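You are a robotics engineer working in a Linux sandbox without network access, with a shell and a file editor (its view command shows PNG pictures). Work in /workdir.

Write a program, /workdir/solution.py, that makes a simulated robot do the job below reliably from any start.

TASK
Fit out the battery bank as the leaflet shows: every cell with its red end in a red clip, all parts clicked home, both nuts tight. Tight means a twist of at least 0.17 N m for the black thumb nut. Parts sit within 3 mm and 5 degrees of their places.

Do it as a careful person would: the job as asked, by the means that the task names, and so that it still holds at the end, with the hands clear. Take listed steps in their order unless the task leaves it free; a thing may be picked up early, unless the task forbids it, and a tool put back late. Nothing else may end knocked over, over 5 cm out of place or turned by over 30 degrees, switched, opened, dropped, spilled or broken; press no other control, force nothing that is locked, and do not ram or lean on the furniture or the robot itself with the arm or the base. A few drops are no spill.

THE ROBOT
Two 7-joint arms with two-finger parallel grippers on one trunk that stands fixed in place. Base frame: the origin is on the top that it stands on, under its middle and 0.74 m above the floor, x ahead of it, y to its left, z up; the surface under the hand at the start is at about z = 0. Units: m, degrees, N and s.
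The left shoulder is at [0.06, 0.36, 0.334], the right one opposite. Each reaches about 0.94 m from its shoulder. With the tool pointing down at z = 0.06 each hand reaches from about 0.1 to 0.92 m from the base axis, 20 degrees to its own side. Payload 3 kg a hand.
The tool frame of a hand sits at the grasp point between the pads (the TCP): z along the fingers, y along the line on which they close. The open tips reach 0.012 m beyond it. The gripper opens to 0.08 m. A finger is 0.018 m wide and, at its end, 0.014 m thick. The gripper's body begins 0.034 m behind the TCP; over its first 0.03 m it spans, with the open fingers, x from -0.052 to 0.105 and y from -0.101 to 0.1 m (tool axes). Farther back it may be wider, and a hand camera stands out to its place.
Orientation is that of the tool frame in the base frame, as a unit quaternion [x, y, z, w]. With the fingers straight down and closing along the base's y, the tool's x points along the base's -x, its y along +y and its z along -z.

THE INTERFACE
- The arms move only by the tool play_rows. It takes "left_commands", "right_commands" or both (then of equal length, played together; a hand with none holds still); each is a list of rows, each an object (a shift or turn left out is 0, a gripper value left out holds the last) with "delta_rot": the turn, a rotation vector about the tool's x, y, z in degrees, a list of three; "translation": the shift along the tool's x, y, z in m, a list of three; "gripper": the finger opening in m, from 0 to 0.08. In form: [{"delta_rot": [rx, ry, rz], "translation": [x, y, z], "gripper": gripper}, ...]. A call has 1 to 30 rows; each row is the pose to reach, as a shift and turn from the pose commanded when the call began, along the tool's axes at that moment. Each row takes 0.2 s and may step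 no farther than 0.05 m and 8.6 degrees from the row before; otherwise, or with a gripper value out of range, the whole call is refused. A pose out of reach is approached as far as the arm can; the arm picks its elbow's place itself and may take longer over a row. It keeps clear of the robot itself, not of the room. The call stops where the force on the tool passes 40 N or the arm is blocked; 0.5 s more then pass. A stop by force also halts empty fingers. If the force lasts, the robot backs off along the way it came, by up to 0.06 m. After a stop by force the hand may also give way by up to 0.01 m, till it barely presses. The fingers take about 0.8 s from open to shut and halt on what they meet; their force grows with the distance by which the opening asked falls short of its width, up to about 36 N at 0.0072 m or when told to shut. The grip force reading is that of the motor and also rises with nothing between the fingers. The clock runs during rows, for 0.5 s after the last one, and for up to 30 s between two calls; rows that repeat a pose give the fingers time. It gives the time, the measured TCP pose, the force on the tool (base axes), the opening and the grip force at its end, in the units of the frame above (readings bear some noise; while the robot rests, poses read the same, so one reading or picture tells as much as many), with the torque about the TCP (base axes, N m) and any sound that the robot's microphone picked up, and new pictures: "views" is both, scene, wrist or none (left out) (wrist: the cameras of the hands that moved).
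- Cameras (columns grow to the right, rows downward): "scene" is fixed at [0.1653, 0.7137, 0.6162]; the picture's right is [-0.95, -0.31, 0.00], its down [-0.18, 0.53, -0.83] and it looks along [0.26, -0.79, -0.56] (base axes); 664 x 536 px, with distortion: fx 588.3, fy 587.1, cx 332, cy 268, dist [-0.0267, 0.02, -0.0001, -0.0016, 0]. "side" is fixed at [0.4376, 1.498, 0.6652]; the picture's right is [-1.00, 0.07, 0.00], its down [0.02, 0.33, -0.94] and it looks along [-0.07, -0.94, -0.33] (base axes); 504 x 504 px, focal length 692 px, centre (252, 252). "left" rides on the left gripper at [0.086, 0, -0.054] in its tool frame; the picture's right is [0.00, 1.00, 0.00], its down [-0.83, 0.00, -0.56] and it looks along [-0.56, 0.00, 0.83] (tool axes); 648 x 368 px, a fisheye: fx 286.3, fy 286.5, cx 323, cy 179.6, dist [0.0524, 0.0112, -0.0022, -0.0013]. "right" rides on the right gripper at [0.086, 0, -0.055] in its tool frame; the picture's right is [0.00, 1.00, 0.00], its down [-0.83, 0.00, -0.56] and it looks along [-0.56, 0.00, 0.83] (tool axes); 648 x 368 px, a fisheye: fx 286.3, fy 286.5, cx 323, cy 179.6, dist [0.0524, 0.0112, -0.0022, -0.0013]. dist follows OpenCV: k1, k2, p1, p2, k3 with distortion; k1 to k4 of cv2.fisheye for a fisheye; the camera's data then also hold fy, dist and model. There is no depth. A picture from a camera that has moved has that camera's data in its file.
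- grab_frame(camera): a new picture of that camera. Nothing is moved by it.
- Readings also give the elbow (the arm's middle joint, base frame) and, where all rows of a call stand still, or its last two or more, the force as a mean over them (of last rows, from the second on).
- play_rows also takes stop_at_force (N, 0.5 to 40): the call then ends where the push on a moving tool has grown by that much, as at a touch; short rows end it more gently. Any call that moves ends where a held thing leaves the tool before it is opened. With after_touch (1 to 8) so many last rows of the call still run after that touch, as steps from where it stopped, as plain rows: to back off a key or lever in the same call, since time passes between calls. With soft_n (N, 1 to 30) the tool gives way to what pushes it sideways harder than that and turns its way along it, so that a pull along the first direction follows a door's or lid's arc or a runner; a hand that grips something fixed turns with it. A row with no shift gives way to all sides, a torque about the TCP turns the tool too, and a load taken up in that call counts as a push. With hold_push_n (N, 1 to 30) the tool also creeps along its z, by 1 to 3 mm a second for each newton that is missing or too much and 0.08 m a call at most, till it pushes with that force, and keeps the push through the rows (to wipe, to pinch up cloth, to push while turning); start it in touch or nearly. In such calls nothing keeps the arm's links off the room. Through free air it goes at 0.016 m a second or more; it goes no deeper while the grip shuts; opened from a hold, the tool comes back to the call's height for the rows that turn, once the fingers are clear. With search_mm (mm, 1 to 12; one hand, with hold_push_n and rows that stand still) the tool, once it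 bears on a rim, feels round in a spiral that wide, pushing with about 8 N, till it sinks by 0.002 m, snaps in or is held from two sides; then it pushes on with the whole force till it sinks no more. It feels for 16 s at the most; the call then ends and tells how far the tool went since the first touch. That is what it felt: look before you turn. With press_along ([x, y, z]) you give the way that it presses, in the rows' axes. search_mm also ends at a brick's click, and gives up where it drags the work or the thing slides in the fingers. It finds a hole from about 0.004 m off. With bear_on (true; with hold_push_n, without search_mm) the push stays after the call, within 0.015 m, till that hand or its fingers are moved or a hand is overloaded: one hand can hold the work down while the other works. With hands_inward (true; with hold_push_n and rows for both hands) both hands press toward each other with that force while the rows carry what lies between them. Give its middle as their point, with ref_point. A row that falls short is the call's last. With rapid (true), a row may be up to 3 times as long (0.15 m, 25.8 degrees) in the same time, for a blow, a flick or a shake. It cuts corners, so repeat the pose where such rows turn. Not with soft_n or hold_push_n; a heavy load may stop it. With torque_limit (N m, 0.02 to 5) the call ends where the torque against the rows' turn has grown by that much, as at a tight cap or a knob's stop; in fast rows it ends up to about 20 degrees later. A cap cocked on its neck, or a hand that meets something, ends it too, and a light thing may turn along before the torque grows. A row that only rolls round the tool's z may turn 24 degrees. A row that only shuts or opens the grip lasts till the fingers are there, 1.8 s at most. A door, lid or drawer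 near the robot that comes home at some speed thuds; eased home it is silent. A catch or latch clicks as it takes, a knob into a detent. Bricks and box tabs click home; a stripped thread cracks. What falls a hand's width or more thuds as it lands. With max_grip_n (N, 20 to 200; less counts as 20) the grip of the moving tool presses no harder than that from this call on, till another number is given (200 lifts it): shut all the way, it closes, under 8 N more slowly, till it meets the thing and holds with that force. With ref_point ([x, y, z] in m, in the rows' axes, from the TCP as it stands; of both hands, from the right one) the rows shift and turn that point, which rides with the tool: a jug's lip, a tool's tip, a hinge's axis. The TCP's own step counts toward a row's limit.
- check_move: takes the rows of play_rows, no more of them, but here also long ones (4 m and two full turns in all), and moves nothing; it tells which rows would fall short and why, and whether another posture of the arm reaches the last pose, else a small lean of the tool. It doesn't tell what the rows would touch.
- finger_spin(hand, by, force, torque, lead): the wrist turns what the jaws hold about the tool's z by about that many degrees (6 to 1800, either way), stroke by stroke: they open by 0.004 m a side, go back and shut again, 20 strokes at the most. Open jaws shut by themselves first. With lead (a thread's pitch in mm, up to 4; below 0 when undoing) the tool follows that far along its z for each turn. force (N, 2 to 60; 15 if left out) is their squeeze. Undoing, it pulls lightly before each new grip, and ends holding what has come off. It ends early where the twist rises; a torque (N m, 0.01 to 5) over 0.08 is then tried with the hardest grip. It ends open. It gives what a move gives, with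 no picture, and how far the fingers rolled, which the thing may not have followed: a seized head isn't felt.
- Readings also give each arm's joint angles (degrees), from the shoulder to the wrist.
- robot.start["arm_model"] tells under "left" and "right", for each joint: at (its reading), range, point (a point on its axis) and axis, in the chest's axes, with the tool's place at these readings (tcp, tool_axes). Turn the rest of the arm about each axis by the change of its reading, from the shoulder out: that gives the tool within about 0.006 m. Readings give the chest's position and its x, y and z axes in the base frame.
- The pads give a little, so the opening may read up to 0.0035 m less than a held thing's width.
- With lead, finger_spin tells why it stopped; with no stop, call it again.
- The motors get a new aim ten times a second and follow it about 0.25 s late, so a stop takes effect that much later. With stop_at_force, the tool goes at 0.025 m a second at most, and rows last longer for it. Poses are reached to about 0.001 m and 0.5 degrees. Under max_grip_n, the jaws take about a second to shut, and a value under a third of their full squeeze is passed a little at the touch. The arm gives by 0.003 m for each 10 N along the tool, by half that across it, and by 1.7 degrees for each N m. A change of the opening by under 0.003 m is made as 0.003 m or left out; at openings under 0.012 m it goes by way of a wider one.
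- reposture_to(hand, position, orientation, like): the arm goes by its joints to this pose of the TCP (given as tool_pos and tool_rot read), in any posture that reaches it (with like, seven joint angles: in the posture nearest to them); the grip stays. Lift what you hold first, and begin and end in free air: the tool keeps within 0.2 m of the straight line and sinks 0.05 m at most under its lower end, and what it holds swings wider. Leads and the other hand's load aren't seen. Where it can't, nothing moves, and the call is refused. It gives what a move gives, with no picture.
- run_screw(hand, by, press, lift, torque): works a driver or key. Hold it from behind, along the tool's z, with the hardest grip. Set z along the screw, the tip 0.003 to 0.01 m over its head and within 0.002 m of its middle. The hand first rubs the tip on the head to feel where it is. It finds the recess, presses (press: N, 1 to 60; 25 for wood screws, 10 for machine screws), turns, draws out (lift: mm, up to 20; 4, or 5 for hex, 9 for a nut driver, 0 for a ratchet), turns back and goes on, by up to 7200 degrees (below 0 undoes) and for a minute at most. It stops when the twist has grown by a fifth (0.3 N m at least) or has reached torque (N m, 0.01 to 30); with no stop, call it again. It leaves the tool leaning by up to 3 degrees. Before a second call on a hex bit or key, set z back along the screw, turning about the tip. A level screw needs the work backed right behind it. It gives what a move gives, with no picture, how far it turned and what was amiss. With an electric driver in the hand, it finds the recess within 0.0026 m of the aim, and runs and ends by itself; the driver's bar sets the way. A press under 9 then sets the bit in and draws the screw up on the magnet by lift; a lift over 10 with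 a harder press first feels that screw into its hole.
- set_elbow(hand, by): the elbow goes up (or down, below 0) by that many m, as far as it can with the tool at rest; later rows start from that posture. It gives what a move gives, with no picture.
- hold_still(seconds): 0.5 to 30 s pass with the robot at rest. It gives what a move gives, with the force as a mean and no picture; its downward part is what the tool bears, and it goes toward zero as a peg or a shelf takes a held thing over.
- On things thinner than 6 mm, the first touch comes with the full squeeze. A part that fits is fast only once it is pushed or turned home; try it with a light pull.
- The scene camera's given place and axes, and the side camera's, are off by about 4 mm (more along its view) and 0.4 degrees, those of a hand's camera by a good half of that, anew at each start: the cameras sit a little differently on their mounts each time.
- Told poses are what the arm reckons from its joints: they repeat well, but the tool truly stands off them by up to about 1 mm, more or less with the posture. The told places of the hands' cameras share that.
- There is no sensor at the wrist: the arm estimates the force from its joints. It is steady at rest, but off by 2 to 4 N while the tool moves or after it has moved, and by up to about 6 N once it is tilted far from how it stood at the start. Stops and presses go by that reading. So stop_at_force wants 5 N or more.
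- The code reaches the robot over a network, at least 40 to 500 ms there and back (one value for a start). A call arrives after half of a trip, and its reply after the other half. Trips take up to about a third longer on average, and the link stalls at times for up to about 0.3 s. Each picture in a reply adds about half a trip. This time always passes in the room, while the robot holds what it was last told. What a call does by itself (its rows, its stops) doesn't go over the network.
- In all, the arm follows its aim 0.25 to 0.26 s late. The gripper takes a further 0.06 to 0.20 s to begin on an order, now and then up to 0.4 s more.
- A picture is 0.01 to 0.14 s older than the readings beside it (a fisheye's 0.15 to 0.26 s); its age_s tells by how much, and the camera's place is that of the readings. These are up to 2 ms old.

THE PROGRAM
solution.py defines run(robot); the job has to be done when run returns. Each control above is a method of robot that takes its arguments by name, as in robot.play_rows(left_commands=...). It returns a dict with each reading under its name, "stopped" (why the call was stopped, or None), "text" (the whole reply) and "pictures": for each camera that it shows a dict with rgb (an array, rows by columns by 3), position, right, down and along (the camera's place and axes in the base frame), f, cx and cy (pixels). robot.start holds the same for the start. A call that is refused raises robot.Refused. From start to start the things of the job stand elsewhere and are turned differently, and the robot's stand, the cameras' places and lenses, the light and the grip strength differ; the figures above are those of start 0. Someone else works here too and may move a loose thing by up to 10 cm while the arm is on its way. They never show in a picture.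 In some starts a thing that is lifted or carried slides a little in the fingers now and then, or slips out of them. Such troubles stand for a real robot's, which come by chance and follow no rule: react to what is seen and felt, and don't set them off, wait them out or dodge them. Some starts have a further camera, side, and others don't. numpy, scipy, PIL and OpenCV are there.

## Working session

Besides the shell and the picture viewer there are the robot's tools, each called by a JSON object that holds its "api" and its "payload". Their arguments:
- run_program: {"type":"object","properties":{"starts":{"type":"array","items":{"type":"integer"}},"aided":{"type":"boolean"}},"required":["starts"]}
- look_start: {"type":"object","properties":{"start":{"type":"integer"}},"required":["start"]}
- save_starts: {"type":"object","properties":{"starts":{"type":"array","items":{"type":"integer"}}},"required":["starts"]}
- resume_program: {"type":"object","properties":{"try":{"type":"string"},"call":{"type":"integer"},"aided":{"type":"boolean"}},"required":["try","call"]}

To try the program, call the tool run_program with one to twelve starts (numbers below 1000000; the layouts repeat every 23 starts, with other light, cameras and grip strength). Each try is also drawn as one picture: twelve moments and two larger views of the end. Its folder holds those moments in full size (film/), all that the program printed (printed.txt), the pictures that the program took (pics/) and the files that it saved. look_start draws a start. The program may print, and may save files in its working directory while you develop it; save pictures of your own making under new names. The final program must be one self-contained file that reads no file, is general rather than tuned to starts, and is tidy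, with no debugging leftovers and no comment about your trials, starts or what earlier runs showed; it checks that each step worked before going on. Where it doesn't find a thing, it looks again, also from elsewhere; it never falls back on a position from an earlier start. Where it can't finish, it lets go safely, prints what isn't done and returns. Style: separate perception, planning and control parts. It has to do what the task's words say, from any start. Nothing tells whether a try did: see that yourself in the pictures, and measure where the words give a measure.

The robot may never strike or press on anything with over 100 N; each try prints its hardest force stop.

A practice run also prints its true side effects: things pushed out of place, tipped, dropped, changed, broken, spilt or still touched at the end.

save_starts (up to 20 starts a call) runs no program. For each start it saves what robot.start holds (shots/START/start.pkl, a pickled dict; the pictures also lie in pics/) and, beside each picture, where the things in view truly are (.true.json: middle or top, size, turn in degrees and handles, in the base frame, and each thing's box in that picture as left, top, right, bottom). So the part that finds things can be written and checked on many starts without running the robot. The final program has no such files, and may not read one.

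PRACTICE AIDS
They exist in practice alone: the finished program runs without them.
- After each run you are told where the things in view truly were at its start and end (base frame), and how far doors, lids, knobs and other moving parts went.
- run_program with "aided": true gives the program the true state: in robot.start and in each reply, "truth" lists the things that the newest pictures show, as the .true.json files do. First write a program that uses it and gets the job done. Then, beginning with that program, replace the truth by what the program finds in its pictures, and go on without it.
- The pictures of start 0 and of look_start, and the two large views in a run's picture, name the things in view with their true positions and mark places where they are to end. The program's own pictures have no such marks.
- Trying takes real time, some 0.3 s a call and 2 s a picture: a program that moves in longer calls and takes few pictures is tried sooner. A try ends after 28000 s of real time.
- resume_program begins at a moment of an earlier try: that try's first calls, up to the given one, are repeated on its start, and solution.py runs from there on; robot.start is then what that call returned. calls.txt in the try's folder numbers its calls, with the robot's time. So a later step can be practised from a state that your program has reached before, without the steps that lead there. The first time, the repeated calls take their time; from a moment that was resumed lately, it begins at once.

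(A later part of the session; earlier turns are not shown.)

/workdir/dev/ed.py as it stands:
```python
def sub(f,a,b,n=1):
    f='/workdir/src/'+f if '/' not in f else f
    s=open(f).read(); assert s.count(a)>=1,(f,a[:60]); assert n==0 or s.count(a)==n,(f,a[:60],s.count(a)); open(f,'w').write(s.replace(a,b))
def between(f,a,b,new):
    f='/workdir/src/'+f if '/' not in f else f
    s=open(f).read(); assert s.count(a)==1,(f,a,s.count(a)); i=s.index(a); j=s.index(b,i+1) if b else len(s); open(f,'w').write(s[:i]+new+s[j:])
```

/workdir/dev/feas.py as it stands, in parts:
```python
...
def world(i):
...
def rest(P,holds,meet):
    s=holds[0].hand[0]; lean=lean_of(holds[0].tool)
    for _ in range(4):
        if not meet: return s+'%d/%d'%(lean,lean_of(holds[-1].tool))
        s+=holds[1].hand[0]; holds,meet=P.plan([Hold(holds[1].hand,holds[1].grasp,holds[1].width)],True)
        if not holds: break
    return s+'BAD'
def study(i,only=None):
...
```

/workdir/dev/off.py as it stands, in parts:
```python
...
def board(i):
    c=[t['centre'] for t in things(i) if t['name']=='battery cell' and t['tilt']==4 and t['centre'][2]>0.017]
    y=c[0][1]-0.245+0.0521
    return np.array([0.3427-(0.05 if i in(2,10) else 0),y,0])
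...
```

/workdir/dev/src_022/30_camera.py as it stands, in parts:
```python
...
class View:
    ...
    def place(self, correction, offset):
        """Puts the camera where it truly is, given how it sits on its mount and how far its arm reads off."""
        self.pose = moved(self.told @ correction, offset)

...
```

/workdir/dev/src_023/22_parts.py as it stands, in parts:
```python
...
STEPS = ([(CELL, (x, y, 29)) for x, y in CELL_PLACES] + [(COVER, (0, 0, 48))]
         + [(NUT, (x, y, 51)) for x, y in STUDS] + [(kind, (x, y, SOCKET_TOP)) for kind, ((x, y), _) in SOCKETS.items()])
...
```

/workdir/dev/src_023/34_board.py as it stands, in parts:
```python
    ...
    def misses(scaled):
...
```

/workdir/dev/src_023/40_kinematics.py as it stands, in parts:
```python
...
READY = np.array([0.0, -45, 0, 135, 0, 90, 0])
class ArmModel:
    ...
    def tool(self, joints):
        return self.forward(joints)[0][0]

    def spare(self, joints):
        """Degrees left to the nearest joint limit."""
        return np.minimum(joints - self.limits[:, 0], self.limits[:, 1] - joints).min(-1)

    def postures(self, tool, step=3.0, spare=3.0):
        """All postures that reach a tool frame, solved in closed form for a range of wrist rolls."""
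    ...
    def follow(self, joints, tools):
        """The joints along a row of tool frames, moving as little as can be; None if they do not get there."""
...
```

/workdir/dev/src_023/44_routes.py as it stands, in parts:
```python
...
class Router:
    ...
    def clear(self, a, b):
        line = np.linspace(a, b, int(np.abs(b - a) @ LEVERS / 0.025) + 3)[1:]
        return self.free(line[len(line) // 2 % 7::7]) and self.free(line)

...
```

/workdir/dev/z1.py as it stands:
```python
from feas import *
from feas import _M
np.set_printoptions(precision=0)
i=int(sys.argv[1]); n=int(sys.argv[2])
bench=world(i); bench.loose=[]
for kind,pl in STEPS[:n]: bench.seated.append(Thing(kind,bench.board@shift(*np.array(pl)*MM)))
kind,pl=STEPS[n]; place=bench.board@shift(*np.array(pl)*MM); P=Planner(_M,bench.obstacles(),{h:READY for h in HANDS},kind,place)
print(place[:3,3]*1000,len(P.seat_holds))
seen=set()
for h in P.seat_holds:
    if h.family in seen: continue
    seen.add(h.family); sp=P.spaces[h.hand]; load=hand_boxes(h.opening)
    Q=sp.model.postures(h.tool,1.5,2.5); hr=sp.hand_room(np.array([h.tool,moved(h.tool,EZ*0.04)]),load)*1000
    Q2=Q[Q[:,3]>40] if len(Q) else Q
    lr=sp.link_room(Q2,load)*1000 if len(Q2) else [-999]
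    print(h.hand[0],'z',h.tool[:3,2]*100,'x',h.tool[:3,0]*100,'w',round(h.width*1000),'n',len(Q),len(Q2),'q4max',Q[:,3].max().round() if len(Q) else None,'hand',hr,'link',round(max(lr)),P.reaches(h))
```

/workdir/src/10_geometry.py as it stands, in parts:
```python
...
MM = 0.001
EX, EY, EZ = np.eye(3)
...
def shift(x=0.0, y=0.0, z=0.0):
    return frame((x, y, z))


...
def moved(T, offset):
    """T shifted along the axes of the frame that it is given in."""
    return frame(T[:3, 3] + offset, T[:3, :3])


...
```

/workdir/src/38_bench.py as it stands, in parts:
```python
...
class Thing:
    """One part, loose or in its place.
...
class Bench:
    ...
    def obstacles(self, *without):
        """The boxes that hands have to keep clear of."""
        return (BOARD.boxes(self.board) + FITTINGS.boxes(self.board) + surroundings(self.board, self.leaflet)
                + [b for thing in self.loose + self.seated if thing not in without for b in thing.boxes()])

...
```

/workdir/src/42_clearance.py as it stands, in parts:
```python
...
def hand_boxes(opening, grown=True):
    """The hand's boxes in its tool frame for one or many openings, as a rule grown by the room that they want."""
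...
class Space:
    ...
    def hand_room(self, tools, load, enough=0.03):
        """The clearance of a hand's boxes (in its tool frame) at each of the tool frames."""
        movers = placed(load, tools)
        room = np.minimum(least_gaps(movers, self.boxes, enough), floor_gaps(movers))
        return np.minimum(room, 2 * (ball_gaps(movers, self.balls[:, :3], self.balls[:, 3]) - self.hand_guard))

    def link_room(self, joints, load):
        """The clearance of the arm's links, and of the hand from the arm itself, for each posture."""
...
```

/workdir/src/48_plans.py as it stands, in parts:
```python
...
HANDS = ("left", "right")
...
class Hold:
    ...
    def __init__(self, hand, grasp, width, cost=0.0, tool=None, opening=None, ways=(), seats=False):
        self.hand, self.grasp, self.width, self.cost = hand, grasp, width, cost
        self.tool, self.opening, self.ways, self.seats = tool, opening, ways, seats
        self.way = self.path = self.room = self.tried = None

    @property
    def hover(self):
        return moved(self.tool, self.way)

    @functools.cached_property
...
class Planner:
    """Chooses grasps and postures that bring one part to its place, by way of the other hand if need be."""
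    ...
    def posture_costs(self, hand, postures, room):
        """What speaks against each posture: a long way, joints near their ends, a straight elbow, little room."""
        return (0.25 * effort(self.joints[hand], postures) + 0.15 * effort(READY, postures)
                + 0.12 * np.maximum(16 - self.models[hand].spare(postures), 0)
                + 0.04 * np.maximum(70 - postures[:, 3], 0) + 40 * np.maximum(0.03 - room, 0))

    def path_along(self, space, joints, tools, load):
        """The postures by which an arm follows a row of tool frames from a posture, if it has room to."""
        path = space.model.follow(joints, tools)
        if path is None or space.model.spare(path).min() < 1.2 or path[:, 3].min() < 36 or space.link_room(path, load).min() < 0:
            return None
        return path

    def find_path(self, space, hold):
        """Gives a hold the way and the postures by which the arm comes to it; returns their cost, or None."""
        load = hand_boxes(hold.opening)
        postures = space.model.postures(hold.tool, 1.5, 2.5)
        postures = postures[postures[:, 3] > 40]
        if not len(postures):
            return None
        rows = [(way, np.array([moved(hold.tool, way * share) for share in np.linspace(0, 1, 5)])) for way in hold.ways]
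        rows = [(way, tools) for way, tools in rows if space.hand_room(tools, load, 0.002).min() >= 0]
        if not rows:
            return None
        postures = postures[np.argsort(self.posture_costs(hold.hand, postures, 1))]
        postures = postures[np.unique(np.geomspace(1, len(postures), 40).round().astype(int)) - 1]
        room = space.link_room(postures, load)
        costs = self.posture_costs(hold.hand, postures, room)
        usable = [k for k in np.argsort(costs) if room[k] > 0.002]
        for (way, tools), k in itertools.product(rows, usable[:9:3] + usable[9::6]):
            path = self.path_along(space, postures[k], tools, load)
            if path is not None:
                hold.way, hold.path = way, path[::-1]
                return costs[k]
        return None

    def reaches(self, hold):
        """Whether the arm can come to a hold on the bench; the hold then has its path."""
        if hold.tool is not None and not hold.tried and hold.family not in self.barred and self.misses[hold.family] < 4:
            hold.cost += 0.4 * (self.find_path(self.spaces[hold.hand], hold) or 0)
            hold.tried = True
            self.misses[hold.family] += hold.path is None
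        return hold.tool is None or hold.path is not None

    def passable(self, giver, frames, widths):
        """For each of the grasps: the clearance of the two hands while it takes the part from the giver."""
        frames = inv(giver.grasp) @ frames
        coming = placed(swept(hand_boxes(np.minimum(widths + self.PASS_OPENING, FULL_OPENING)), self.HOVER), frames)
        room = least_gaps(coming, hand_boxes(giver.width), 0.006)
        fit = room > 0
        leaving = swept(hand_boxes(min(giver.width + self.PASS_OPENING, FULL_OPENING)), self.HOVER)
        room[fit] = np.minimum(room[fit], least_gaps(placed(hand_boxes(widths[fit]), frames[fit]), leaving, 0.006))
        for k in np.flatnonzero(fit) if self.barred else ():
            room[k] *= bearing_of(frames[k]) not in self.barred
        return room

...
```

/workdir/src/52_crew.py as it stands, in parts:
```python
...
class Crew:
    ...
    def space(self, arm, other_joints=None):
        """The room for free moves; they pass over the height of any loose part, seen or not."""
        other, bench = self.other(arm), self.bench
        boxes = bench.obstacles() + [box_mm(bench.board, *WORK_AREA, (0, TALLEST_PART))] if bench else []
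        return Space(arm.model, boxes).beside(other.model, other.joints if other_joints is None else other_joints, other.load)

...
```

```bash
cd /workdir/dev; export OMP_NUM_THREADS=1 OPENBLAS_NUM_THREADS=1; sed -i 's/np.array(\[h.tool,h.hover\])/np.array([h.tool,moved(h.tool,EZ*0.04)])/' z1.py; python z1.py 10 16 | cut -c1-200; cat ../src/54_finding.py; cat probe.py
```

```text
[ 206. -409.   27.] 498
l z [  -0.    0. -100.] x [ -0. 100.   0.] w 29 n 44 44 q4max 54.0 hand [-108. -101.] link -96 False
r z [  -0.    0. -100.] x [ -0. 100.   0.] w 29 n 42 42 q4max 171.0 hand [-88. -81.] link -88 False
l z [  -0.    0. -100.] x [   0. -100.   -0.] w 29 n 40 40 q4max 54.0 hand [-108. -101.] link -96 False
r z [  -0.    0. -100.] x [   0. -100.   -0.] w 29 n 32 32 q4max 171.0 hand [-88. -81.] link -88 False
l z [  -0.    0. -100.] x [100.   0.  -0.] w 9 n 44 44 q4max 54.0 hand [-19. -17.] link -96 False
r z [  -0.    0. -100.] x [100.   0.  -0.] w 9 n 42 42 q4max 171.0 hand [1. 3.] link 1 False
l z [  -0.    0. -100.] x [-100.   -0.    0.] w 9 n 44 44 q4max 54.0 hand [-116. -111.] link -96 False
r z [  -0.    0. -100.] x [-100.   -0.    0.] w 9 n 31 31 q4max 171.0 hand [-96. -91.] link -96 False
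l z [  0. -26. -97.] x [  0. -97.  26.] w 29 n 44 44 q4max 77.0 hand [-119. -113.] link -134 False
r z [  0. -26. -97.] x [  0. -97.  26.] w 29 n 42 42 q4max 171.0 hand [-99. -93.] link -99 False
l z [  0. -26. -97.] x [ -0.  97. -26.] w 29 n 67 67 q4max 77.0 hand [-119. -113.] link 55 False
r z [  0. -26. -97.] x [ -0.  97. -26.] w 29 n 72 72 q4max 171.0 hand [-99. -93.] link -134 False
l z [ 26.   0. -97.] x [97.  0. 26.] w 9 n 52 52 q4max 59.0 hand [-62. -47.] link -219 False
r z [ 26.   0. -97.] x [97.  0. 26.] w 9 n 0 0 q4max None hand [-42. -27.] link -999 False
l z [ 26.   0. -97.] x [-97.  -0. -26.] w 9 n 52 52 q4max 59.0 hand [-136. -130.] link -219 False
r z [ 26.   0. -97.] x [-97.  -0. -26.] w 9 n 0 0 q4max None hand [-116. -110.] link -999 False
l z [-26.  -0. -97.] x [-97.  -0.  26.] w 9 n 35 31 q4max 44.0 hand [-88. -73.] link 16 False
r z [-26.  -0. -97.] x [-97.  -0.  26.] w 9 n 0 0 q4max None hand [-68. -53.] link -999 False
l z [ -0.  26. -97.] x [-0. 97. 26.] w 29 n 0 0 q4max None hand [-87. -86.] link -999 False
r z [ -0.  26. -97.] x [-0. 97. 26.] w 29 n 0 0 q4max None hand [-67. -66.] link -999 False
l z [ -0.  26. -97.] x [  0. -97. -26.] w 29 n 0 0 q4max None hand [-87. -86.] link -999 False
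r z [ -0.  26. -97.] x [  0. -97. -26.] w 29 n 0 0 q4max None hand [-67. -66.] link -999 False
l z [-26.  -0. -97.] x [ 97.   0. -26.] w 9 n 35 35 q4max 44.0 hand [ 1. 19.] link 19 False
r z [-26.  -0. -97.] x [ 97.   0. -26.] w 9 n 0 0 q4max None hand [ 1. 30.] link -999 False
l z [ 50.   0. -87.] x [87.  0. 50.] w 9 n 52 52 q4max 60.0 hand [-99. -88.] link -417 False
r z [ 50.   0. -87.] x [87.  0. 50.] w 9 n 0 0 q4max None hand [-79. -68.] link -999 False
l z [ 50.   0. -87.] x [-87.  -0. -50.] w 9 n 52 52 q4max 60.0 hand [-136. -139.] link -417 False
r z [ 50.   0. -87.] x [-87.  -0. -50.] w 9 n 0 0 q4max None hand [-116. -119.] link -999 False
l z [-50.  -0. -87.] x [-87.  -0.  50.] w 9 n 0 0 q4max None hand [-44. -34.] link -999 False
r z [-50.  -0. -87.] x [-87.  -0.  50.] w 9 n 12 12 q4max 171.0 hand [-24. -14.] link -24 False
l z [ -0.  50. -87.] x [-0. 87. 50.] w 29 n 0 0 q4max None hand [-66. -61.] link -999 False
r z [ -0.  50. -87.] x [-0. 87. 50.] w 29 n 0 0 q4max None hand [-46. -41.] link -999 False
l z [ 71.   0. -71.] x [71.  0. 71.] w 9 n 50 50 q4max 57.0 hand [-112. -119.] link -450 False
r z [ 71.   0. -71.] x [71.  0. 71.] w 9 n 0 0 q4max None hand [-92. -99.] link -999 False


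# ======================================================================================
# Control: looking for things
# ======================================================================================

class Finder:
    """Takes the hand cameras to where the bench wants looking at."""

    LOOKOUT = np.array([18.0, -33, 0, 126, 0, 121, 10])
    # Spots round the board (its frame, mm) from over which the whole bench is seen.
    SURVEY = [(-170, 150), (170, 130), (-190, -150), (160, -180), (-120, -440), (170, -440)]

    def __init__(self, crew):
        self.crew = crew

    @property
    def bench(self):
        return self.crew.bench

    def look_at(self, spot, distance, rise, earlier=(), hands=HANDS):
        """A list of one picture of the bench round a spot, or an empty one if no camera gets there."""
        view = self.crew.look_at(np.r_[spot[:2], max(spot[2] + 0.022, 0.045)], distance, rise, earlier, hands)
        return [view] if view else []

    def take_bearings(self):
        """Finds the board and the leaflet, learns how the cameras sit, and takes stock of the parts."""
        crew, views = self.crew, []
        for arm in crew.arms.values():
            crew.park(arm)
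        for swing in (0, 25, -12, 12):
            for arm in crew.arms.values():
                if swing:
                    crew.park(crew.other(arm))
                crew.travel(arm, self.LOOKOUT + swing * np.eye(7)[0])
                views.append(crew.look(arm))
            board = find_board(views)
            if board is not None and self.calibrate_on(board, views):
                break
        else:
            raise Impasse("the board is nowhere to be seen")
        self.bench.spot_leaflet(views)
        for x, y in self.SURVEY:
            views += self.look_at(apply(self.bench.board, (x * MM, y * MM, 0)), 0.27, 78)
        self.bench.spot_leaflet(views)
        for view in views:
            self.bench.take_in(view)
        self.bench.take_stock()

    def calibrate_on(self, board, views):
        """Adds pictures of the board's marks to the views and sets both arms right by them; tells whether that worked."""
        crew = self.crew
        crew.bench, close = Bench(board, crew.feet), []
        for hand in HANDS:
            own = []
            for distance, rise in ((0.26, 75), (0.17, 62), (0.17, 62), (0.17, 62)):
                own += self.look_at(board[:3, 3], distance, rise, own, (hand,))
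            close += own
        board, mounts, counts = calibrate(views + close, board, {hand: arm.mount for hand, arm in crew.arms.items()})
        views += close
        if min(counts.values()) < 12:
            return False
        self.bench.board = board
        for hand, arm in crew.arms.items():
            arm.mount = mounts[hand]
        for view in views:
            view.pose = view.tool @ mounts[view.hand]
        return True

    def inspect(self, thing):
        """Looks at a loose thing from close by till it is plain how it lies; returns it as now known, or None."""
        bench, views, found = self.bench, [], None
        for count in range(1, 6):
            for view in self.look_at(thing.spot, 0.13, 55, views):
                bench.take_in(view)
                views.append(view)
                if count > 1 and not shows(view, found or thing):
                    views, found = [view], None
            if views and count != 2:
                found = bench.identify(thing.kind.colour, (found or thing).spot, views[-3:], True, found or thing)
                if not found or (found.lead > 100 and (len(views) >= 3 or (found.flat and not found.kind.pinned))):
                    break
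        bench.loose.remove(thing)
        if not found:
            self.look_round(thing.spot)
            return None
        bench.loose = [other for other in bench.loose if other not in bench.clashes(found)] + [found]
        bench.review(found, views[-3:])
        return found

    def look_round(self, spot):
        """Takes stock anew round a spot where things have changed."""
        bench, views = self.bench, []
        bench.forget(spot, 0.13)
        for _ in range(2):
            for view in self.look_at(spot, 0.24, 76, views):
                bench.take_in(view)
                views.append(view)
        bench.take_stock(region=bench.around(spot, 0.16))

    def find(self, kind):
        """A loose part of this kind, seen from close by; of several, the one nearest to the board."""
        bench, sweeps = self.bench, 0
        for _ in range(40):
            likely = [thing for thing in bench.loose
                      if thing.kind is kind or (thing.kind.colour == kind.colour and not thing.inspected)]
            if likely:
                thing = self.inspect(max(likely, key=lambda t: (t.kind is kind, not t.awkward, min(t.credence, 0.5),
                                                                -np.linalg.norm(t.spot - bench.board[:3, 3]))))
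                if thing and thing.kind is kind:
                    return thing
                continue
            spot, want = bench.least_known(kind.colour)
            if want < 0.08:
                if sweeps == 2:
                    break
                sweeps += 1
                bench.forget(spot, np.inf)
                for thing in bench.loose:
                    thing.inspected &= thing.kind.colour != kind.colour
            for view in self.look_at(spot, 0.24 - 0.03 * sweeps, 76 - 12 * sweeps):
                bench.take_in(view)
            bench.take_stock([kind.colour])
        raise Impasse(f"no {kind.name} is to be found")


# ---- practice tracer ----
import sys, traceback
np.set_printoptions(precision=1, suppress=True, linewidth=200)
_LOG=open('log.txt','w',buffering=1); _S=dict(n=0,t=0,truth=[],crew=None,pics=0); _REC=[]; _VIEWS={}
def log(*a): print(*a,file=_LOG)
def _B(p):
    b=_S['crew'].bench; return (apply(inv(b.board),p) if b else np.array(p))*1000
class _Proxy:
    def __init__(s,r): s.r=r; s.start=r.start; s.Refused=r.Refused
    def __getattr__(s,name):
        f=getattr(s.r,name)
        def g(**k):
            h=k.get('hand') or k.get('camera') or ('left' if 'left_commands' in k else 'right')
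            try: r=f(**k)
            except s.Refused as e:
                _S['n']+=1; log('  #%d REFUSED'%_S['n'],name,h,e,np.round(k.get('like',[]))); raise
            _S['n']+=1
            if name=='grab_frame': _S['truth']=r.get('truth',[]); _S['pics']+=1; return r
            _S['t']=r['time']
            if _S['t']>CAP: raise SystemError('time cap')
            o={a:b for a,b in k.items() if a in('stop_at_force','hold_push_n','search_mm','by')}
            rows=k.get(h+'_commands')
            if rows: o['n']=len(rows); o['d']=np.array(rows[-1]['translation'])*1000; 
            if rows and 'gripper' in rows[0]: o={'grip':round(rows[0]['gripper']*1000,1)}
            x={a:(b.split('): ')[-1][:70] if a=='stopped' else b) for a,b in r.items() if not a.startswith(('left','right','chest','stop' + 's so','stopped in')) and a not in('text','pictures','truth','time') and b}
            if name!='grab_frame' or x: log('  #%d %.0f'%(_S['n'],r['time']),name[:4],h[0],o or '','p',_B(r[h+'_tool_pos']),'f',np.array(r[h+'_ft_force']),'w %.1f'%(r[h+'_width']*1000),np.round(r[h+'_joint angles']).astype(int) if name[:4] in('repo','fing') or _S.get('step') in (7,8) else '',x or '')
            return r
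        return g
def _wrap(owner,name,after):
    f=owner[name] if isinstance(owner,dict) else getattr(owner,name)
    def g(*a,**k):
        t=time.process_time(); r=f(*a,**k); after(r,time.process_time()-t,*a); return r
    if isinstance(owner,dict): owner[name]=g
    else: setattr(owner,name,g)
_NAMES={'cell':'battery cell','cover':'cell cover','nut':'black thumb nut'}
def _err(kind,pose):
    lo=np.min([s.low for s in kind.shape.solids],0); hi=np.max([s.high for s in kind.shape.solids],0); c=apply(pose,(lo+hi)/2)
    m=[t for t in _S['truth'] if t['name']==_NAMES.get(kind.name,kind.name)]
    if not m: return ''
    t=min(m,key=lambda t:np.linalg.norm(c-t['centre']))
    return 'err %s tilt %.0f/%d'%((c-t['centre'])*1000,np.degrees(np.arccos(np.clip(pose[2,2],-1,1))),t['tilt'])
def _tw(T): return untwist(T)*[1000,1000,1000,57.3,57.3,57.3]
def _look(v,t,crew,arm):
    _S['view']=v; v.call=_S['n']; _VIEWS[v.call]=v_meta=dict(hand=v.hand,pose=v.pose,told=None,hands=np.float32(v.hands),balls=np.float32(v.balls),boxes=np.float32(v.boxes),tones=v.tones,tool=arm.pose,truth=_S['truth'])
_wrap(Crew,'look',_look)
def _insp(r,t,f,thing):
    log('inspect',thing.kind.name,_B(thing.spot),'->',r and '%s %s cr %.2f lead %.0f flat %d %s'%(r.kind.name,_B(r.spot),r.credence,r.lead,r.flat,_err(r.kind,r.pose)),'%.1fs'%t,'view',max(_VIEWS))
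_wrap(Finder,'inspect',_insp)
def _ident(r,t,b,colour,spot,views,thorough,*a):
    if thorough: _REC.append(('identify',colour,spot,[v.call for v in views],r and (r.kind.name,r.pose)))
_wrap(Bench,'identify',_ident)
def _held(r,t,kind,view,tool,grasp,rnd):
    r,q=r; _REC.append(('held',kind.name,view.call,tool,grasp,r)); log('held',kind.name,'view',view.call,_tw(inv(tool)@r@grasp),'q %.2f'%q,_err(kind,r),'%.1fs'%t)
_wrap(globals(),'fit_held',_held)
def _sock(r,t,view,shape,place,hiding): log('socket',r*1000)
_wrap(globals(),'socket_shift',_sock)
def _shifted(r,t,view,shape,pose,spread):
    kind=next((k for k,_ in STEPS if k.shape is shape),None)
    if kind: _REC.append(('last',kind.name,view.call,pose,r[0])); log('last look',kind.name,'view',view.call,(r[0]-pose)[:3,3]*1000,'q %.2f'%r[1],_err(kind,r[0]))
_wrap(globals(),'fit_shifted',_shifted)
def _plan(r,t,p,starts,*a):
    log('plan',p.kind.name,len(starts),r[0] and [(h.hand[0],round(h.width*1000),h.opening and round(h.opening*1000),h.tool is not None and round(float(lean_of(h.tool)))) for h in r[0]],'%.1fs'%t)
_wrap(Planner,'plan',_plan)
def _drag(r,t,p,thing,*a): log('drag',r and (r[0].hand,lean_of(r[0].tool).round(),r[0].opening,r[0].path[-1].round(),r[1]*1000),'%.1fs'%t)
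_wrap(globals(),'drag_of',_drag)
def _anew(r,t,*a):
    if not r: log('taking anew: none')
_wrap(Planner,'taking_anew',_anew)
_SEEN={}
def _inpl(r,t,view,kind,place):
    if view.call in _SEEN: return
    _SEEN[view.call]=r; pose,(seen,)=refine([view],kind.shape,place,(4,3,2,1.5),near_pose(place,[0.002]*3+[0.05]*3),slack=SLACK)
    _REC.append(('seen',kind.name,view.call,place,pose)); log('confirm',kind.name,'view',view.call,r,_tw(inv(place)@pose),'q %.2f'%agreement(view,kind.shape,seen),_err(kind,place))
_wrap(globals(),'shows_in_place',_inpl)
def _state(tag):
    c=_S['crew']; b=c.bench
    _REC.append(('state',tag,_S['n'],dict(board=b.board,leaflet=b.leaflet,cal={h:(np.eye(4),np.zeros(3),a.mount) for h,a in c.arms.items()},joints={h:a.joints for h,a in c.arms.items()},
        loose=[(t.kind.name,t.pose,t.credence,t.inspected) for t in b.loose],seated=[(t.kind.name,t.pose) for t in b.seated])))
    pickle.dump((_VIEWS,_REC),open('rec.pkl','wb'))
def _bear(r,t,f):
    log('bearings',f.bench.board[:3,3]*1000,'%.0fs'%t,[(x.kind.name,tuple(_B(x.spot).round().astype(int).tolist()),round(float(x.credence),1)) for x in f.bench.loose])
_wrap(Finder,'take_bearings',_bear)
_init=Crew.__init__
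def _ci(s,r): _S['crew']=s; _init(s,r)
Crew.__init__=_ci
_see=Fitter.see_through; _OUT=[]
def _st(f):
    k=_S['step']=_S.get('step',-1)+1
    if k not in DO: return
    log('=== step',k,f.kind.name,'call',_S['n'],'t %.0f'%_S['t']); _state(k); t0=_S['t']
    try: _see(f)
    except Exception as e:
        if not GO_ON or isinstance(e,SystemError): raise
        if not isinstance(e,(Trouble,Impasse)): traceback.print_exc(limit=-2,file=sys.stdout); log(traceback.format_exc())
        print(e); _OUT.append('%d:FAIL'%k)
        for a in f.crew.arms.values():
            if a.part: a.grip(0.06); a.part=a.hold=None
    else: _OUT.append('%d:%.0f'%(k,_S['t']-t0))
Fitter.see_through=_st
_rec=Fitter.recover
def _rc(f,e): log('TROUBLE',e,'' if isinstance(e,Trouble) else ''.join(traceback.format_exception(e))); _state('trouble'); _rec(f,e)
Fitter.recover=_rc
_run=run
def run(robot):
    try: _run(_Proxy(robot))
    except Exception: traceback.print_exc(limit=-3,file=sys.stdout); log(traceback.format_exc())
    if _S['crew'].bench: _state('end')
    print(' '.join(_OUT),'| t %.0f pics %d cpu %.0f'%(_S['t'],_S['pics'],time.process_time()))
```

```bash
cd /workdir/dev; export OMP_NUM_THREADS=1 OPENBLAS_NUM_THREADS=1; cat > z13.py <<'E'
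from feas import *
from feas import _M
np.set_printoptions(precision=0)
i=int(sys.argv[1]); n=int(sys.argv[2])
bench=world(i); bench.loose=[]
for kind,pl in STEPS[:n]: bench.seated.append(Thing(kind,bench.board@shift(*np.array(pl)*MM)))
kind,pl=STEPS[n]; place=bench.board@shift(*np.array(pl)*MM); P=Planner(_M,bench.obstacles(),{h:READY for h in HANDS},kind,place)
c=0
for h in P.seat_holds:
    if h.tool[0,0]<0.9 or h.width>0.015 or h.tool[0,2]>0.01: continue
    sp=P.spaces[h.hand]; load=hand_boxes(h.opening)
    Q=sp.model.postures(h.tool,1.5,2.5); hr=sp.hand_room(np.array([moved(h.tool,EZ*z) for z in np.linspace(0,0.04,5)]),load)*1000
    if not len(Q) or hr.min()<-6: continue
    lr=sp.link_room(Q,load)*1000
    if max(lr)<-10: continue
    k=np.argmax(lr)
    path=sp.model.follow(Q[k],[moved(h.tool,EZ*z) for z in np.linspace(0,0.04,5)])
    print(h.hand[0],'z',h.tool[:3,2]*100,'p',(h.tool[:3,3]-place[:3,3])*1000,'c %.1f'%h.cost,'hand',hr,'link',round(max(lr)),Q[k],None if path is None else sp.link_room(path,load)*1000,P.find_path(sp,h))
    c+=1
    if c>40: break
E
python z13.py 10 16 | cut -c1-220
```

```text
r z [  -0.    0. -100.] p [ 0. -0. 21.] c 0.0 hand [1. 1. 2. 3. 3.] link 1 [-15.   9.   7. 168. 161.  -3.  11.] [  1.   1.   2.   3. -19.] None
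r z [  -0.    0. -100.] p [ 0. -0. 24.] c 0.4 hand [1. 1. 3. 3. 4.] link 1 [-18.   8.  10. 168. 161.  -4.  11.] [  1.   1.   3.  -2. -22.] None
r z [  -0.    0. -100.] p [ 0. -0. 17.] c 0.5 hand [1. 1. 2. 3. 3.] link 1 [-13.  10.   5. 168. 161.  -3.  11.] [  1.   1.   2.   3. -12.] None
r z [  -0.    0. -100.] p [-3. -0. 21.] c 0.6 hand [-5. -5. -4. -2. -2.] link -5 [-15.   9.   7. 168. 161.  -3.  11.] [ -5.  -4.  -4.  -7. -36.] None
r z [  -0.    0. -100.] p [ 3.  0. 21.] c 0.6 hand [2. 2. 7. 9. 9.] link 7 [-16.   9.   8. 167. 161.  -4.  11.] [ 7.  7.  8.  9. -2.] None
r z [  -0.    0. -100.] p [ 0. -0. 26.] c 0.7 hand [1. 1. 3. 3. 4.] link 1 [-20.   8.  12. 168. 161.  -5.  11.] [  1.   2.   3. -11. -24.] None
r z [  -0.    0. -100.] p [-3. -0. 24.] c 0.9 hand [-5. -4. -3. -2. -2.] link -5 [-17.   8.   9. 169. 161.  -4.  11.] [ -5.  -4.  -3. -19. -38.] None
r z [  -0.    0. -100.] p [ 3.  0. 24.] c 0.9 hand [ 2.  2.  9.  9. 10.] link 7 [-18.   8.  10. 168. 161.  -4.  11.] [ 7.  7.  9.  9. -6.] None
r z [  -0.    0. -100.] p [-3. -0. 17.] c 1.0 hand [-5. -5. -4. -2. -2.] link -5 [-12.  10.   4. 168. 161.  -2.  11.] [ -5.  -4.  -4.  -2. -30.] None
r z [  -0.    0. -100.] p [ 3.  0. 17.] c 1.0 hand [1. 2. 3. 9. 9.] link 7 [-13.  10.   5. 167. 161.  -3.  11.] [7. 7. 7. 9. 5.] None
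r z [  -0.    0. -100.] p [ 6.  0. 21.] c 1.1 hand [ 2.  2.  7. 15. 15.] link 13 [-16.   9.   8. 167. 161.  -4.  11.] [13. 13. 14. 15. 14.] None
r z [  -0.    0. -100.] p [-3. -0. 27.] c 1.2 hand [-5. -4. -2. -2. -1.] link -5 [-20.   7.  12. 169. 161.  -4.  11.] [ -5.  -4.  -2. -28. -39.] None
r z [  -0.    0. -100.] p [ 3.  0. 26.] c 1.2 hand [ 2.  2.  9.  9. 10.] link 7 [-20.   8.  12. 168. 161.  -5.  11.] [ 7.  7.  9.  5. -9.] None
r z [  -0.    0. -100.] p [ 6.  0. 24.] c 1.5 hand [ 2.  2. 10. 15. 15.] link 13 [-18.   9.  10. 167. 161.  -5.  11.] [13. 13. 14. 15.  9.] None
r z [  -0.    0. -100.] p [ 0. -0. 28.] c 1.6 hand [1. 2. 3. 3. 5.] link 1 [-22.   7.  14. 168. 161.  -5.  11.] [  1.   2.   3. -19. -26.] None
r z [  -0.    0. -100.] p [ 6.  0. 17.] c 1.6 hand [ 1.  2.  3. 13. 15.] link 13 [-13.  10.   6. 167. 161.  -3.  11.] [13. 13. 13. 15. 15.] None
r z [  -0.    0. -100.] p [ 6.  0. 26.] c 1.8 hand [ 2.  2. 12. 15. 16.] link 13 [-20.   8.  12. 167. 161.  -5.  11.] [13. 13. 15. 15.  6.] None
r z [  -0.    0. -100.] p [-3. -0. 29.] c 2.1 hand [-5. -4. -2. -2. -1.] link -5 [-22.   7.  13. 169. 161.  -5.  10.] [ -5.  -4.  -2. -25. -30.] None
r z [  -0.    0. -100.] p [ 3.  0. 28.] c 2.1 hand [ 2.  4.  9.  9. 11.] link 7 [-22.   7.  14. 168. 161.  -5.  11.] [  7.   8.   9.  -2. -12.] None
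r z [  -0.    0. -100.] p [ 0. -0. 30.] c 2.4 hand [1. 2. 3. 3. 5.] link 1 [-24.   7.  16. 168. 161.  -6.  11.] [  1.   2.   3. -25. -29.] None
l z [-26.  -0. -97.] p [ 5.  0. 28.] c 2.6 hand [ 1.  2. 12. 15. 19.] link 19 [ 52.  91.  76.  40. -65.  80. -91.] [ 19.   7.  -2. -10. -15.] None
r z [  -0.    0. -100.] p [ 6.  0. 28.] c 2.7 hand [ 2.  4. 14. 15. 16.] link 13 [-22.   8.  14. 167. 161.  -6.  11.] [13. 13. 15. 13.  2.] None
l z [-26.  -0. -97.] p [10.  0. 26.] c 2.7 hand [ 0.  2. 10. 20. 29.] link 34 [ 53.  90.  73.  39. -62.  79. -92.] [34. 22. 12.  5. -0.] None
r z [  -0.    0. -100.] p [-3. -0. 30.] c 3.0 hand [-5. -4. -2. -2. -0.] link -5 [-24.   7.  15. 169. 161.  -5.  10.] [ -5.  -4.  -2. -31. -33.] None
r z [  -0.    0. -100.] p [ 3.  0. 30.] c 3.0 hand [ 2.  6.  9.  9. 11.] link 7 [-24.   7.  16. 168. 161.  -6.  11.] [  7.   8.   9.  -9. -15.] None
l z [-26.  -0. -97.] p [ 8.  0. 28.] c 3.1 hand [ 1.  2. 12. 21. 24.] link 31 [-128.  -94.  -97.   39.  -72.   82.  -91.] [31. 19. 10.  3. -2.] None
l z [-26.  -0. -97.] p [ 2.  0. 30.] c 3.4 hand [ 1.  4.  8. 10. 14.] link 17 [ 51.  96.  88.  41. -78.  84. -90.] [ 17.   5.  -4. -11. -16.] None
l z [-26.  -0. -97.] p [ 5.  0. 30.] c 3.5 hand [ 2.  4. 14. 16. 20.] link 18 [ 52.  91.  76.  40. -65.  80. -91.] [ 18.   7.  -3. -10. -14.] None
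r z [  -0.    0. -100.] p [ 6.  0. 30.] c 3.5 hand [ 2.  6. 15. 15. 17.] link 13 [-24.   7.  16. 167. 161.  -6.  11.] [13. 13. 15.  7. -1.] None
l z [-26.  -0. -97.] p [11.  0. 28.] c 3.7 hand [ 2.  3. 12. 22. 30.] link 32 [ 53.  90.  73.  39. -61.  80. -92.] [32. 21. 12.  5.  0.] None
l z [-26.  -0. -97.] p [-1. -0. 30.] c 3.9 hand [0. 1. 2. 4. 8.] link 6 [ 51.  93.  81.  42. -70.  81. -90.] [  6.  -6. -16. -24. -29.] None
l z [-26.  -0. -97.] p [ 8.  0. 30.] c 4.0 hand [ 2.  4. 14. 22. 26.] link 30 [-128.  -94.  -98.   39.  -71.   82.  -91.] [30. 19. 10.  3. -1.] None
l z [-26.  -0. -97.] p [11.  0. 30.] c 4.6 hand [ 2.  4. 14. 22. 30.] link 31 [-127.  -90. -107.   39.  -61.   80.  -92.] [31. 20. 11.  5.  1.] None
```

```bash
cd /workdir/dev; export OMP_NUM_THREADS=1 OPENBLAS_NUM_THREADS=1; python - <<'E'
from ed import *
between('48_plans.py','    def find_path(self, space, hold):','    def passable(','''    def find_path(self, space, hold):
        """Gives a hold the way and the postures by which the arm comes to it; returns their cost, or None."""
        load, hold.lack = hand_boxes(hold.opening), np.inf
        postures = space.model.postures(hold.tool, 0.5, 2.5)
        postures = postures[postures[:, 3] > 40]
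        if not len(postures):
            return None
        rows = [(way, np.array([moved(hold.tool, way * share) for share in np.linspace(0, 1, 5)])) for way in hold.ways]
        rooms = [space.hand_room(tools, load, 0.002).min() for _, tools in rows]
        rows, hold.lack = [row for row, room in zip(rows, rooms) if room >= 0], -max(rooms)
        if not rows:
            return None
        postures = postures[np.unique(postures // 7, axis=0, return_index=True)[1]]
        postures = postures[np.argsort(self.posture_costs(hold.hand, postures, 1))]
        if len(postures) > 70:
            postures = postures[np.unique(np.geomspace(10, len(postures) + 9, 60).round().astype(int)) - 10]
        room = space.link_room(postures, load)
        costs, hold.lack = self.posture_costs(hold.hand, postures, room), -room.max()
        usable = [k for k in np.argsort(costs) if room[k] > 0.002]
        for (way, tools), k in itertools.product(rows, usable[:3] + usable[3:9:3] + usable[9::6]):
            path = self.path_along(space, postures[k], tools, load)
            if path is not None:
                hold.way, hold.path = way, path[::-1]
                return costs[k]
        return None

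    def reaches(self, hold):
        """Whether the arm can come to a hold on the bench; the hold then has its path. Near misses count little."""
        if hold.tool is not None and not hold.tried and hold.family not in self.barred and self.misses[hold.family] < 4:
            hold.cost += 0.4 * (self.find_path(self.spaces[hold.hand], hold) or 0)
            hold.tried = True
            self.misses[hold.family] += (hold.path is None) * (1 if hold.lack > 0.012 else 0.15)
        return hold.tool is None or hold.path is not None

''')
sub('48_plans.py','''        self.way = self.path = self.room = self.tried = None

    @property
    def hover(self):
        return moved(self.tool, self.way)
''','''        self.way = self.path = self.room = self.lack = self.tried = None
''')
sub('../dev/feas.py',"s+=holds[1].hand[0]; holds,meet=","s+=holds[1].hand[0]; P.misses.clear(); holds,meet=")
E
grep -n "\.hover" ../src/*.py; python z13.py 10 16 | cut -c1-220 | grep -v None; cat > z14.py <<'E'
from feas import *
for a in sys.argv[1:]:
    i,ns=a.split(':'); study(int(i),[int(n) for n in ns.split(',')])
E
(python z14.py 10:16 9:13,16 17:16 &  python z14.py 21:16 8:16 7:14 2:17; wait)
```

```text
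10 blf:<312 NOSEAT>
21 
8 
7 grf:rlr29/15[12]
2 
9 yef:<486 stage[227 247] lrl0/0>[24]
17 
```

```bash
cd /workdir/dev; export OMP_NUM_THREADS=1 OPENBLAS_NUM_THREADS=1; cat > z15.py <<'E'
from feas import *
from feas import _M
np.set_printoptions(precision=1,suppress=True,linewidth=200)
i=10;n=16
bench=world(i); bench.loose=[]
for kind,pl in STEPS[:n]: bench.seated.append(Thing(kind,bench.board@shift(*np.array(pl)*MM)))
kind,pl=STEPS[n]; place=bench.board@shift(*np.array(pl)*MM); P=Planner(_M,bench.obstacles(),{h:READY for h in HANDS},kind,place)
for h in P.seat_holds:
    p=(h.tool[:3,3]-place[:3,3])*1000
    if h.hand=='right' and h.tool[0,0]>0.99 and abs(p[0]-6)<1 and abs(p[2]-21)<1:
        sp=P.spaces[h.hand]; load=hand_boxes(h.opening)
        Q=sp.model.postures(h.tool,0.5,2.5); lr=sp.link_room(Q,load)*1000
        for q,r in zip(Q,lr):
            if r>-20:
                tools=[moved(h.tool,EZ*z) for z in np.linspace(0,0.04,5)]
                path=sp.model.follow(q,tools)
                print(q,round(r),None if path is None else (sp.link_room(path,load)*1000,path[-1],sp.model.spare(path).min()))
        print(P.find_path(sp,h),h.lack,sp.model.limits.T)
        break
E
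python z15.py | cut -c1-220 | tail -40
```

```text
[-13.1   8.7  11.  168.7 149.2  -3.2  28.5] 13 (array([ 12.8,  12.8,  13.2, -40.9, -94. ]), array([-74. ,  -0.5,  55.5, 167.3, 181.7, -13. , -20.3]), np.float64(-17.731220416104804))
[-12.9   8.7  11.1 168.8 148.9  -3.2  29. ] 13 (array([ 12.8,  12.8,  13.2, -42.8, -96.5]), array([-74.6,  -0.5,  56.1, 167.3, 181.8, -13. , -20.3]), np.float64(-17.761107888881327))
[-12.8   8.6  11.1 168.8 148.5  -3.2  29.5] 13 (array([ 12.8,  12.8,  13.2, -44.6, -98.9]), array([-75.3,  -0.5,  56.7, 167.3, 181.8, -13. , -20.4]), np.float64(-17.79136621040641))
[-12.7   8.6  11.1 168.9 148.2  -3.1  30. ] 13 (array([  12.8,   12.8,   13.2,  -46.5, -101.4]), array([-75.9,  -0.5,  57.3, 167.3, 181.8, -13. , -20.4]), np.float64(-17.821944345934753))
[-12.5   8.6  11.1 169.  147.9  -3.1  30.5] 13 (array([  12.8,   12.8,   13.2,  -48.3, -103.9]), array([-76.5,  -0.5,  57.9, 167.3, 181.9, -13. , -20.4]), np.float64(-17.852777435889976))
[-12.4   8.5  11.2 169.  147.5  -3.1  31. ] 13 (array([  12.8,   12.8,   13.6,  -50. , -106.1]), array([-77.1,  -0.5,  58.5, 167.3, 181.9, -13. , -20.5]), np.float64(-17.880759643325547))
[-12.3   8.5  11.2 169.1 147.2  -3.   31.5] 13 (array([  12.8,   12.8,   13.6,  -51.8, -108.6]), array([-77.7,  -0.5,  59.1, 167.3, 181.9, -13. , -20.5]), np.float64(-17.911632832590584))
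[-12.1   8.5  11.2 169.2 146.9  -3.   32. ] 13 (array([  12.8,   12.8,   13.6,  -53.7, -111. ]), array([-78.4,  -0.5,  59.8, 167.3, 181.9, -13. , -20.6]), np.float64(-17.94207894965828))
[-11.9   8.5  11.2 169.2 146.5  -3.   32.5] 13 (array([  12.8,   12.8,   13.6,  -55.4, -113.3]), array([-79. ,  -0.5,  60.4, 167.3, 182. , -13. , -20.6]), np.float64(-17.970575257045056))
[-11.8   8.4  11.2 169.3 146.2  -2.9  33. ] 13 (array([  12.8,   12.8,   13.6,  -57.2, -115.6]), array([-79.6,  -0.5,  61. , 167.3, 182. , -13. , -20.6]), np.float64(-17.99884842589148))
[-11.6   8.4  11.2 169.4 145.9  -2.9  33.5] 13 (array([  12.8,   12.8,   13.6,  -58.9, -118. ]), array([-80.3,  -0.5,  61.6, 167.3, 182. , -13. , -20.7]), np.float64(-18.026727048467507))
[-11.5   8.4  11.2 169.4 145.5  -2.9  34. ] 13 (array([  12.8,   12.8,   13.6,  -60.7, -120.3]), array([-80.9,  -0.5,  62.3, 167.3, 182.1, -13. , -20.7]), np.float64(-18.053999280836422))
[-11.3   8.3  11.2 169.5 145.2  -2.8  34.5] 13 (array([  12.8,   12.8,   13.6,  -62.5, -122.6]), array([-81.6,  -0.5,  62.9, 167.3, 182.1, -13. , -20.8]), np.float64(-18.08040258290984))
[-11.1   8.3  11.2 169.6 144.9  -2.8  35. ] 13 (array([  12.8,   12.8,   13.6,  -64.3, -125. ]), array([-82.3,  -0.5,  63.6, 167.3, 182.1, -13. , -20.8]), np.float64(-18.105610337454465))
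[-10.9   8.3  11.2 169.7 144.5  -2.7  35.5] 13 (array([  12.8,   12.8,   13.6,  -66.1, -128.4]), array([-83. ,  -0.7,  64.1, 167.3, 182.7, -13. , -21.7]), np.float64(-18.67278269899583))
[-10.7   8.2  11.1 169.7 144.2  -2.7  36. ] 13 (array([  12.8,   12.8,   12.3,  -68. , -130.8]), array([-83.8,  -0.7,  64.8, 167.3, 182.8, -13. , -21.8]), np.float64(-18.76695030944026))
[-10.6   8.2  11.1 169.8 143.8  -2.7  36.5] 13 (array([  12.8,   12.8,   10.7,  -69.9, -133.3]), array([-84.5,  -0.7,  65.5, 167.3, 182.9, -13. , -21.9]), np.float64(-18.870277263105066))
[-10.4   8.2  11.1 169.9 143.5  -2.6  37. ] 13 (array([  12.8,   12.8,    9. ,  -71.8, -135.8]), array([-85.3,  -0.7,  66.2, 167.3, 183. , -13. , -22.1]), np.float64(-18.983501897121727))
[-10.2   8.1  11.  170.  143.2  -2.6  37.5] 13 (array([  12.8,   12.8,    7.4,  -73.7, -138.3]), array([-86.1,  -0.8,  66.9, 167.3, 183.1, -13. , -22.3]), np.float64(-19.1082572924806))
[ -9.9   8.1  11.  170.  142.8  -2.5  38. ] 13 (array([  12.8,   12.8,    5.6,  -75.7, -140.8]), array([-87. ,  -0.8,  67.7, 167.3, 183.2, -13. , -22.5]), np.float64(-19.249597632527014))
[ -9.7   8.1  10.9 170.1 142.5  -2.5  38.5] 13 (array([  12.8,   12.8,    3.8,  -77.7, -143.4]), array([-87.9,  -0.8,  68.5, 167.3, 183.4, -13. , -22.7]), np.float64(-19.411494565138923))
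[ -9.5   8.   10.9 170.2 142.2  -2.5  39. ] 13 (array([  12.8,   12.8,    2. ,  -79.8, -146. ]), array([-88.8,  -0.9,  69.4, 167.3, 183.6, -13. , -23. ]), np.float64(-19.599255664947805))
[ -9.3   8.   10.8 170.3 141.8  -2.4  39.5] 13 (array([  12.8,   12.8,   -0. ,  -82. , -148.7]), array([-89.8,  -0.9,  70.3, 167.3, 183.8, -13. , -23.3]), np.float64(-19.824781015756656))
[ -9.    7.9  10.7 170.3 141.5  -2.4  40. ] 13 (array([  12.8,   12.8,   -2.2,  -84.3, -151.3]), array([-90.9,  -1. ,  71.2, 167.3, 184.1, -13. , -23.7]), np.float64(-20.088554151796416))
[ -8.8   7.9  10.6 170.4 141.2  -2.3  40.5] 13 (array([  12.8,   12.8,   -4.8,  -87.1, -154.6]), array([-92.2,  -1. ,  72.3, 167.4, 184.4, -13. , -24.2]), np.float64(-20.445955439188793))
[ -8.5   7.9  10.6 170.5 140.8  -2.3  41. ] 13 (array([  12.8,   12.8,   -7.5,  -90. , -157.7]), array([-93.5,  -1.2,  73.5, 167.4, 184.9, -13. , -24.9]), np.float64(-20.908545421494864))
[ -8.3   7.8  10.5 170.6 140.5  -2.2  41.5] 13 (array([  12.8,   12.8,  -10.5,  -93. , -160.7]), array([-95. ,  -1.3,  74.7, 167.4, 185.5, -13. , -25.8]), np.float64(-21.527085002813863))
[ -8.    7.8  10.4 170.7 140.2  -2.2  42. ] 13 (array([  12.8,   12.8,  -13.3,  -95.9, -163.4]), array([-96.5,  -1.5,  75.8, 167.4, 186.3, -13. , -27. ]), np.float64(-22.316281140805756))
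[ -7.7   7.8  10.2 170.7 139.8  -2.1  42.5] 13 (array([  12.8,   12.8,  -15.6,  -98.2, -165.5]), array([-97.8,  -1.7,  76.6, 167.5, 187.2, -13. , -28.2]), np.float64(-23.19253085285311))
[ -7.5   7.7  10.1 170.8 139.5  -2.1  43. ] 13 (array([  12.8,   12.7,  -18.2, -100.8, -167.6]), array([-99.2,  -2. ,  77.4, 167.5, 188.6, -13. , -30.2]), np.float64(-24.556104111281627))
[ -7.2   7.7  10.  170.9 139.1  -2.   43.5] 13 (array([  12.8,   12.7,  -21.1, -103.6, -169.5]), array([-100.8,   -2.5,   77.9,  167.7,  190.9,  -13.1,  -33.6]), np.float64(-26.879184504063147))
[ -6.9   7.6   9.8 171.  138.8  -2.   44. ] 13 (array([  12.8,   12.7,  -24.4, -106.7, -170. ]), array([-101.3,   -2.7,   78. ,  167.7,  191.7,  -13.1,  -34.7]), np.float64(-27.677303272402895))
[ -6.6   7.6   9.7 171.1 138.5  -1.9  44.5] 13 None
[ -6.2   7.6   9.5 171.1 138.1  -1.9  45. ] 13 None
[ -5.9   7.5   9.4 171.2 137.8  -1.8  45.5] 13 (array([  12.8,   12.8,  -37.4, -118. , -153. ]), array([-123.9,    1. ,  108.2,  167.4,  175.8,  -13. ,  -11.6]), np.float64(-11.759119483986979))
[ -5.6   7.5   9.2 171.3 137.5  -1.8  46. ] 13 (array([  12.8,   12.8,  -43.6, -123. , -164.8]), array([-118. ,    1.6,  103.7,  167.4,  173.1,  -13. ,   -7.7]), np.float64(-9.102001636995368))
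[ -5.2   7.4   9.  171.4 137.1  -1.7  46.5] 13 (array([  12.8,   12.8,  -51.3, -128.8, -168.9]), array([-115.1,    2.3,  102.3,  167.6,  169.8,  -13.1,   -2.9]), np.float64(-5.814681891110666))
[ -4.9   7.4   8.8 171.5 136.8  -1.6  47. ] 13 (array([  12.8,   12.8,  -77.6, -145.7, -171.9]), array([-111.8,    4.7,  103.7,  168.6,  159.8,  -13.3,   11.5]), np.float64(-1.951112532035438))
None -0.012775447601687508 [[-164.  -99. -164.    6. -164.  -13. -209.]
 [ 164.   99.  164.  174.  164.  179.  119.]]
```

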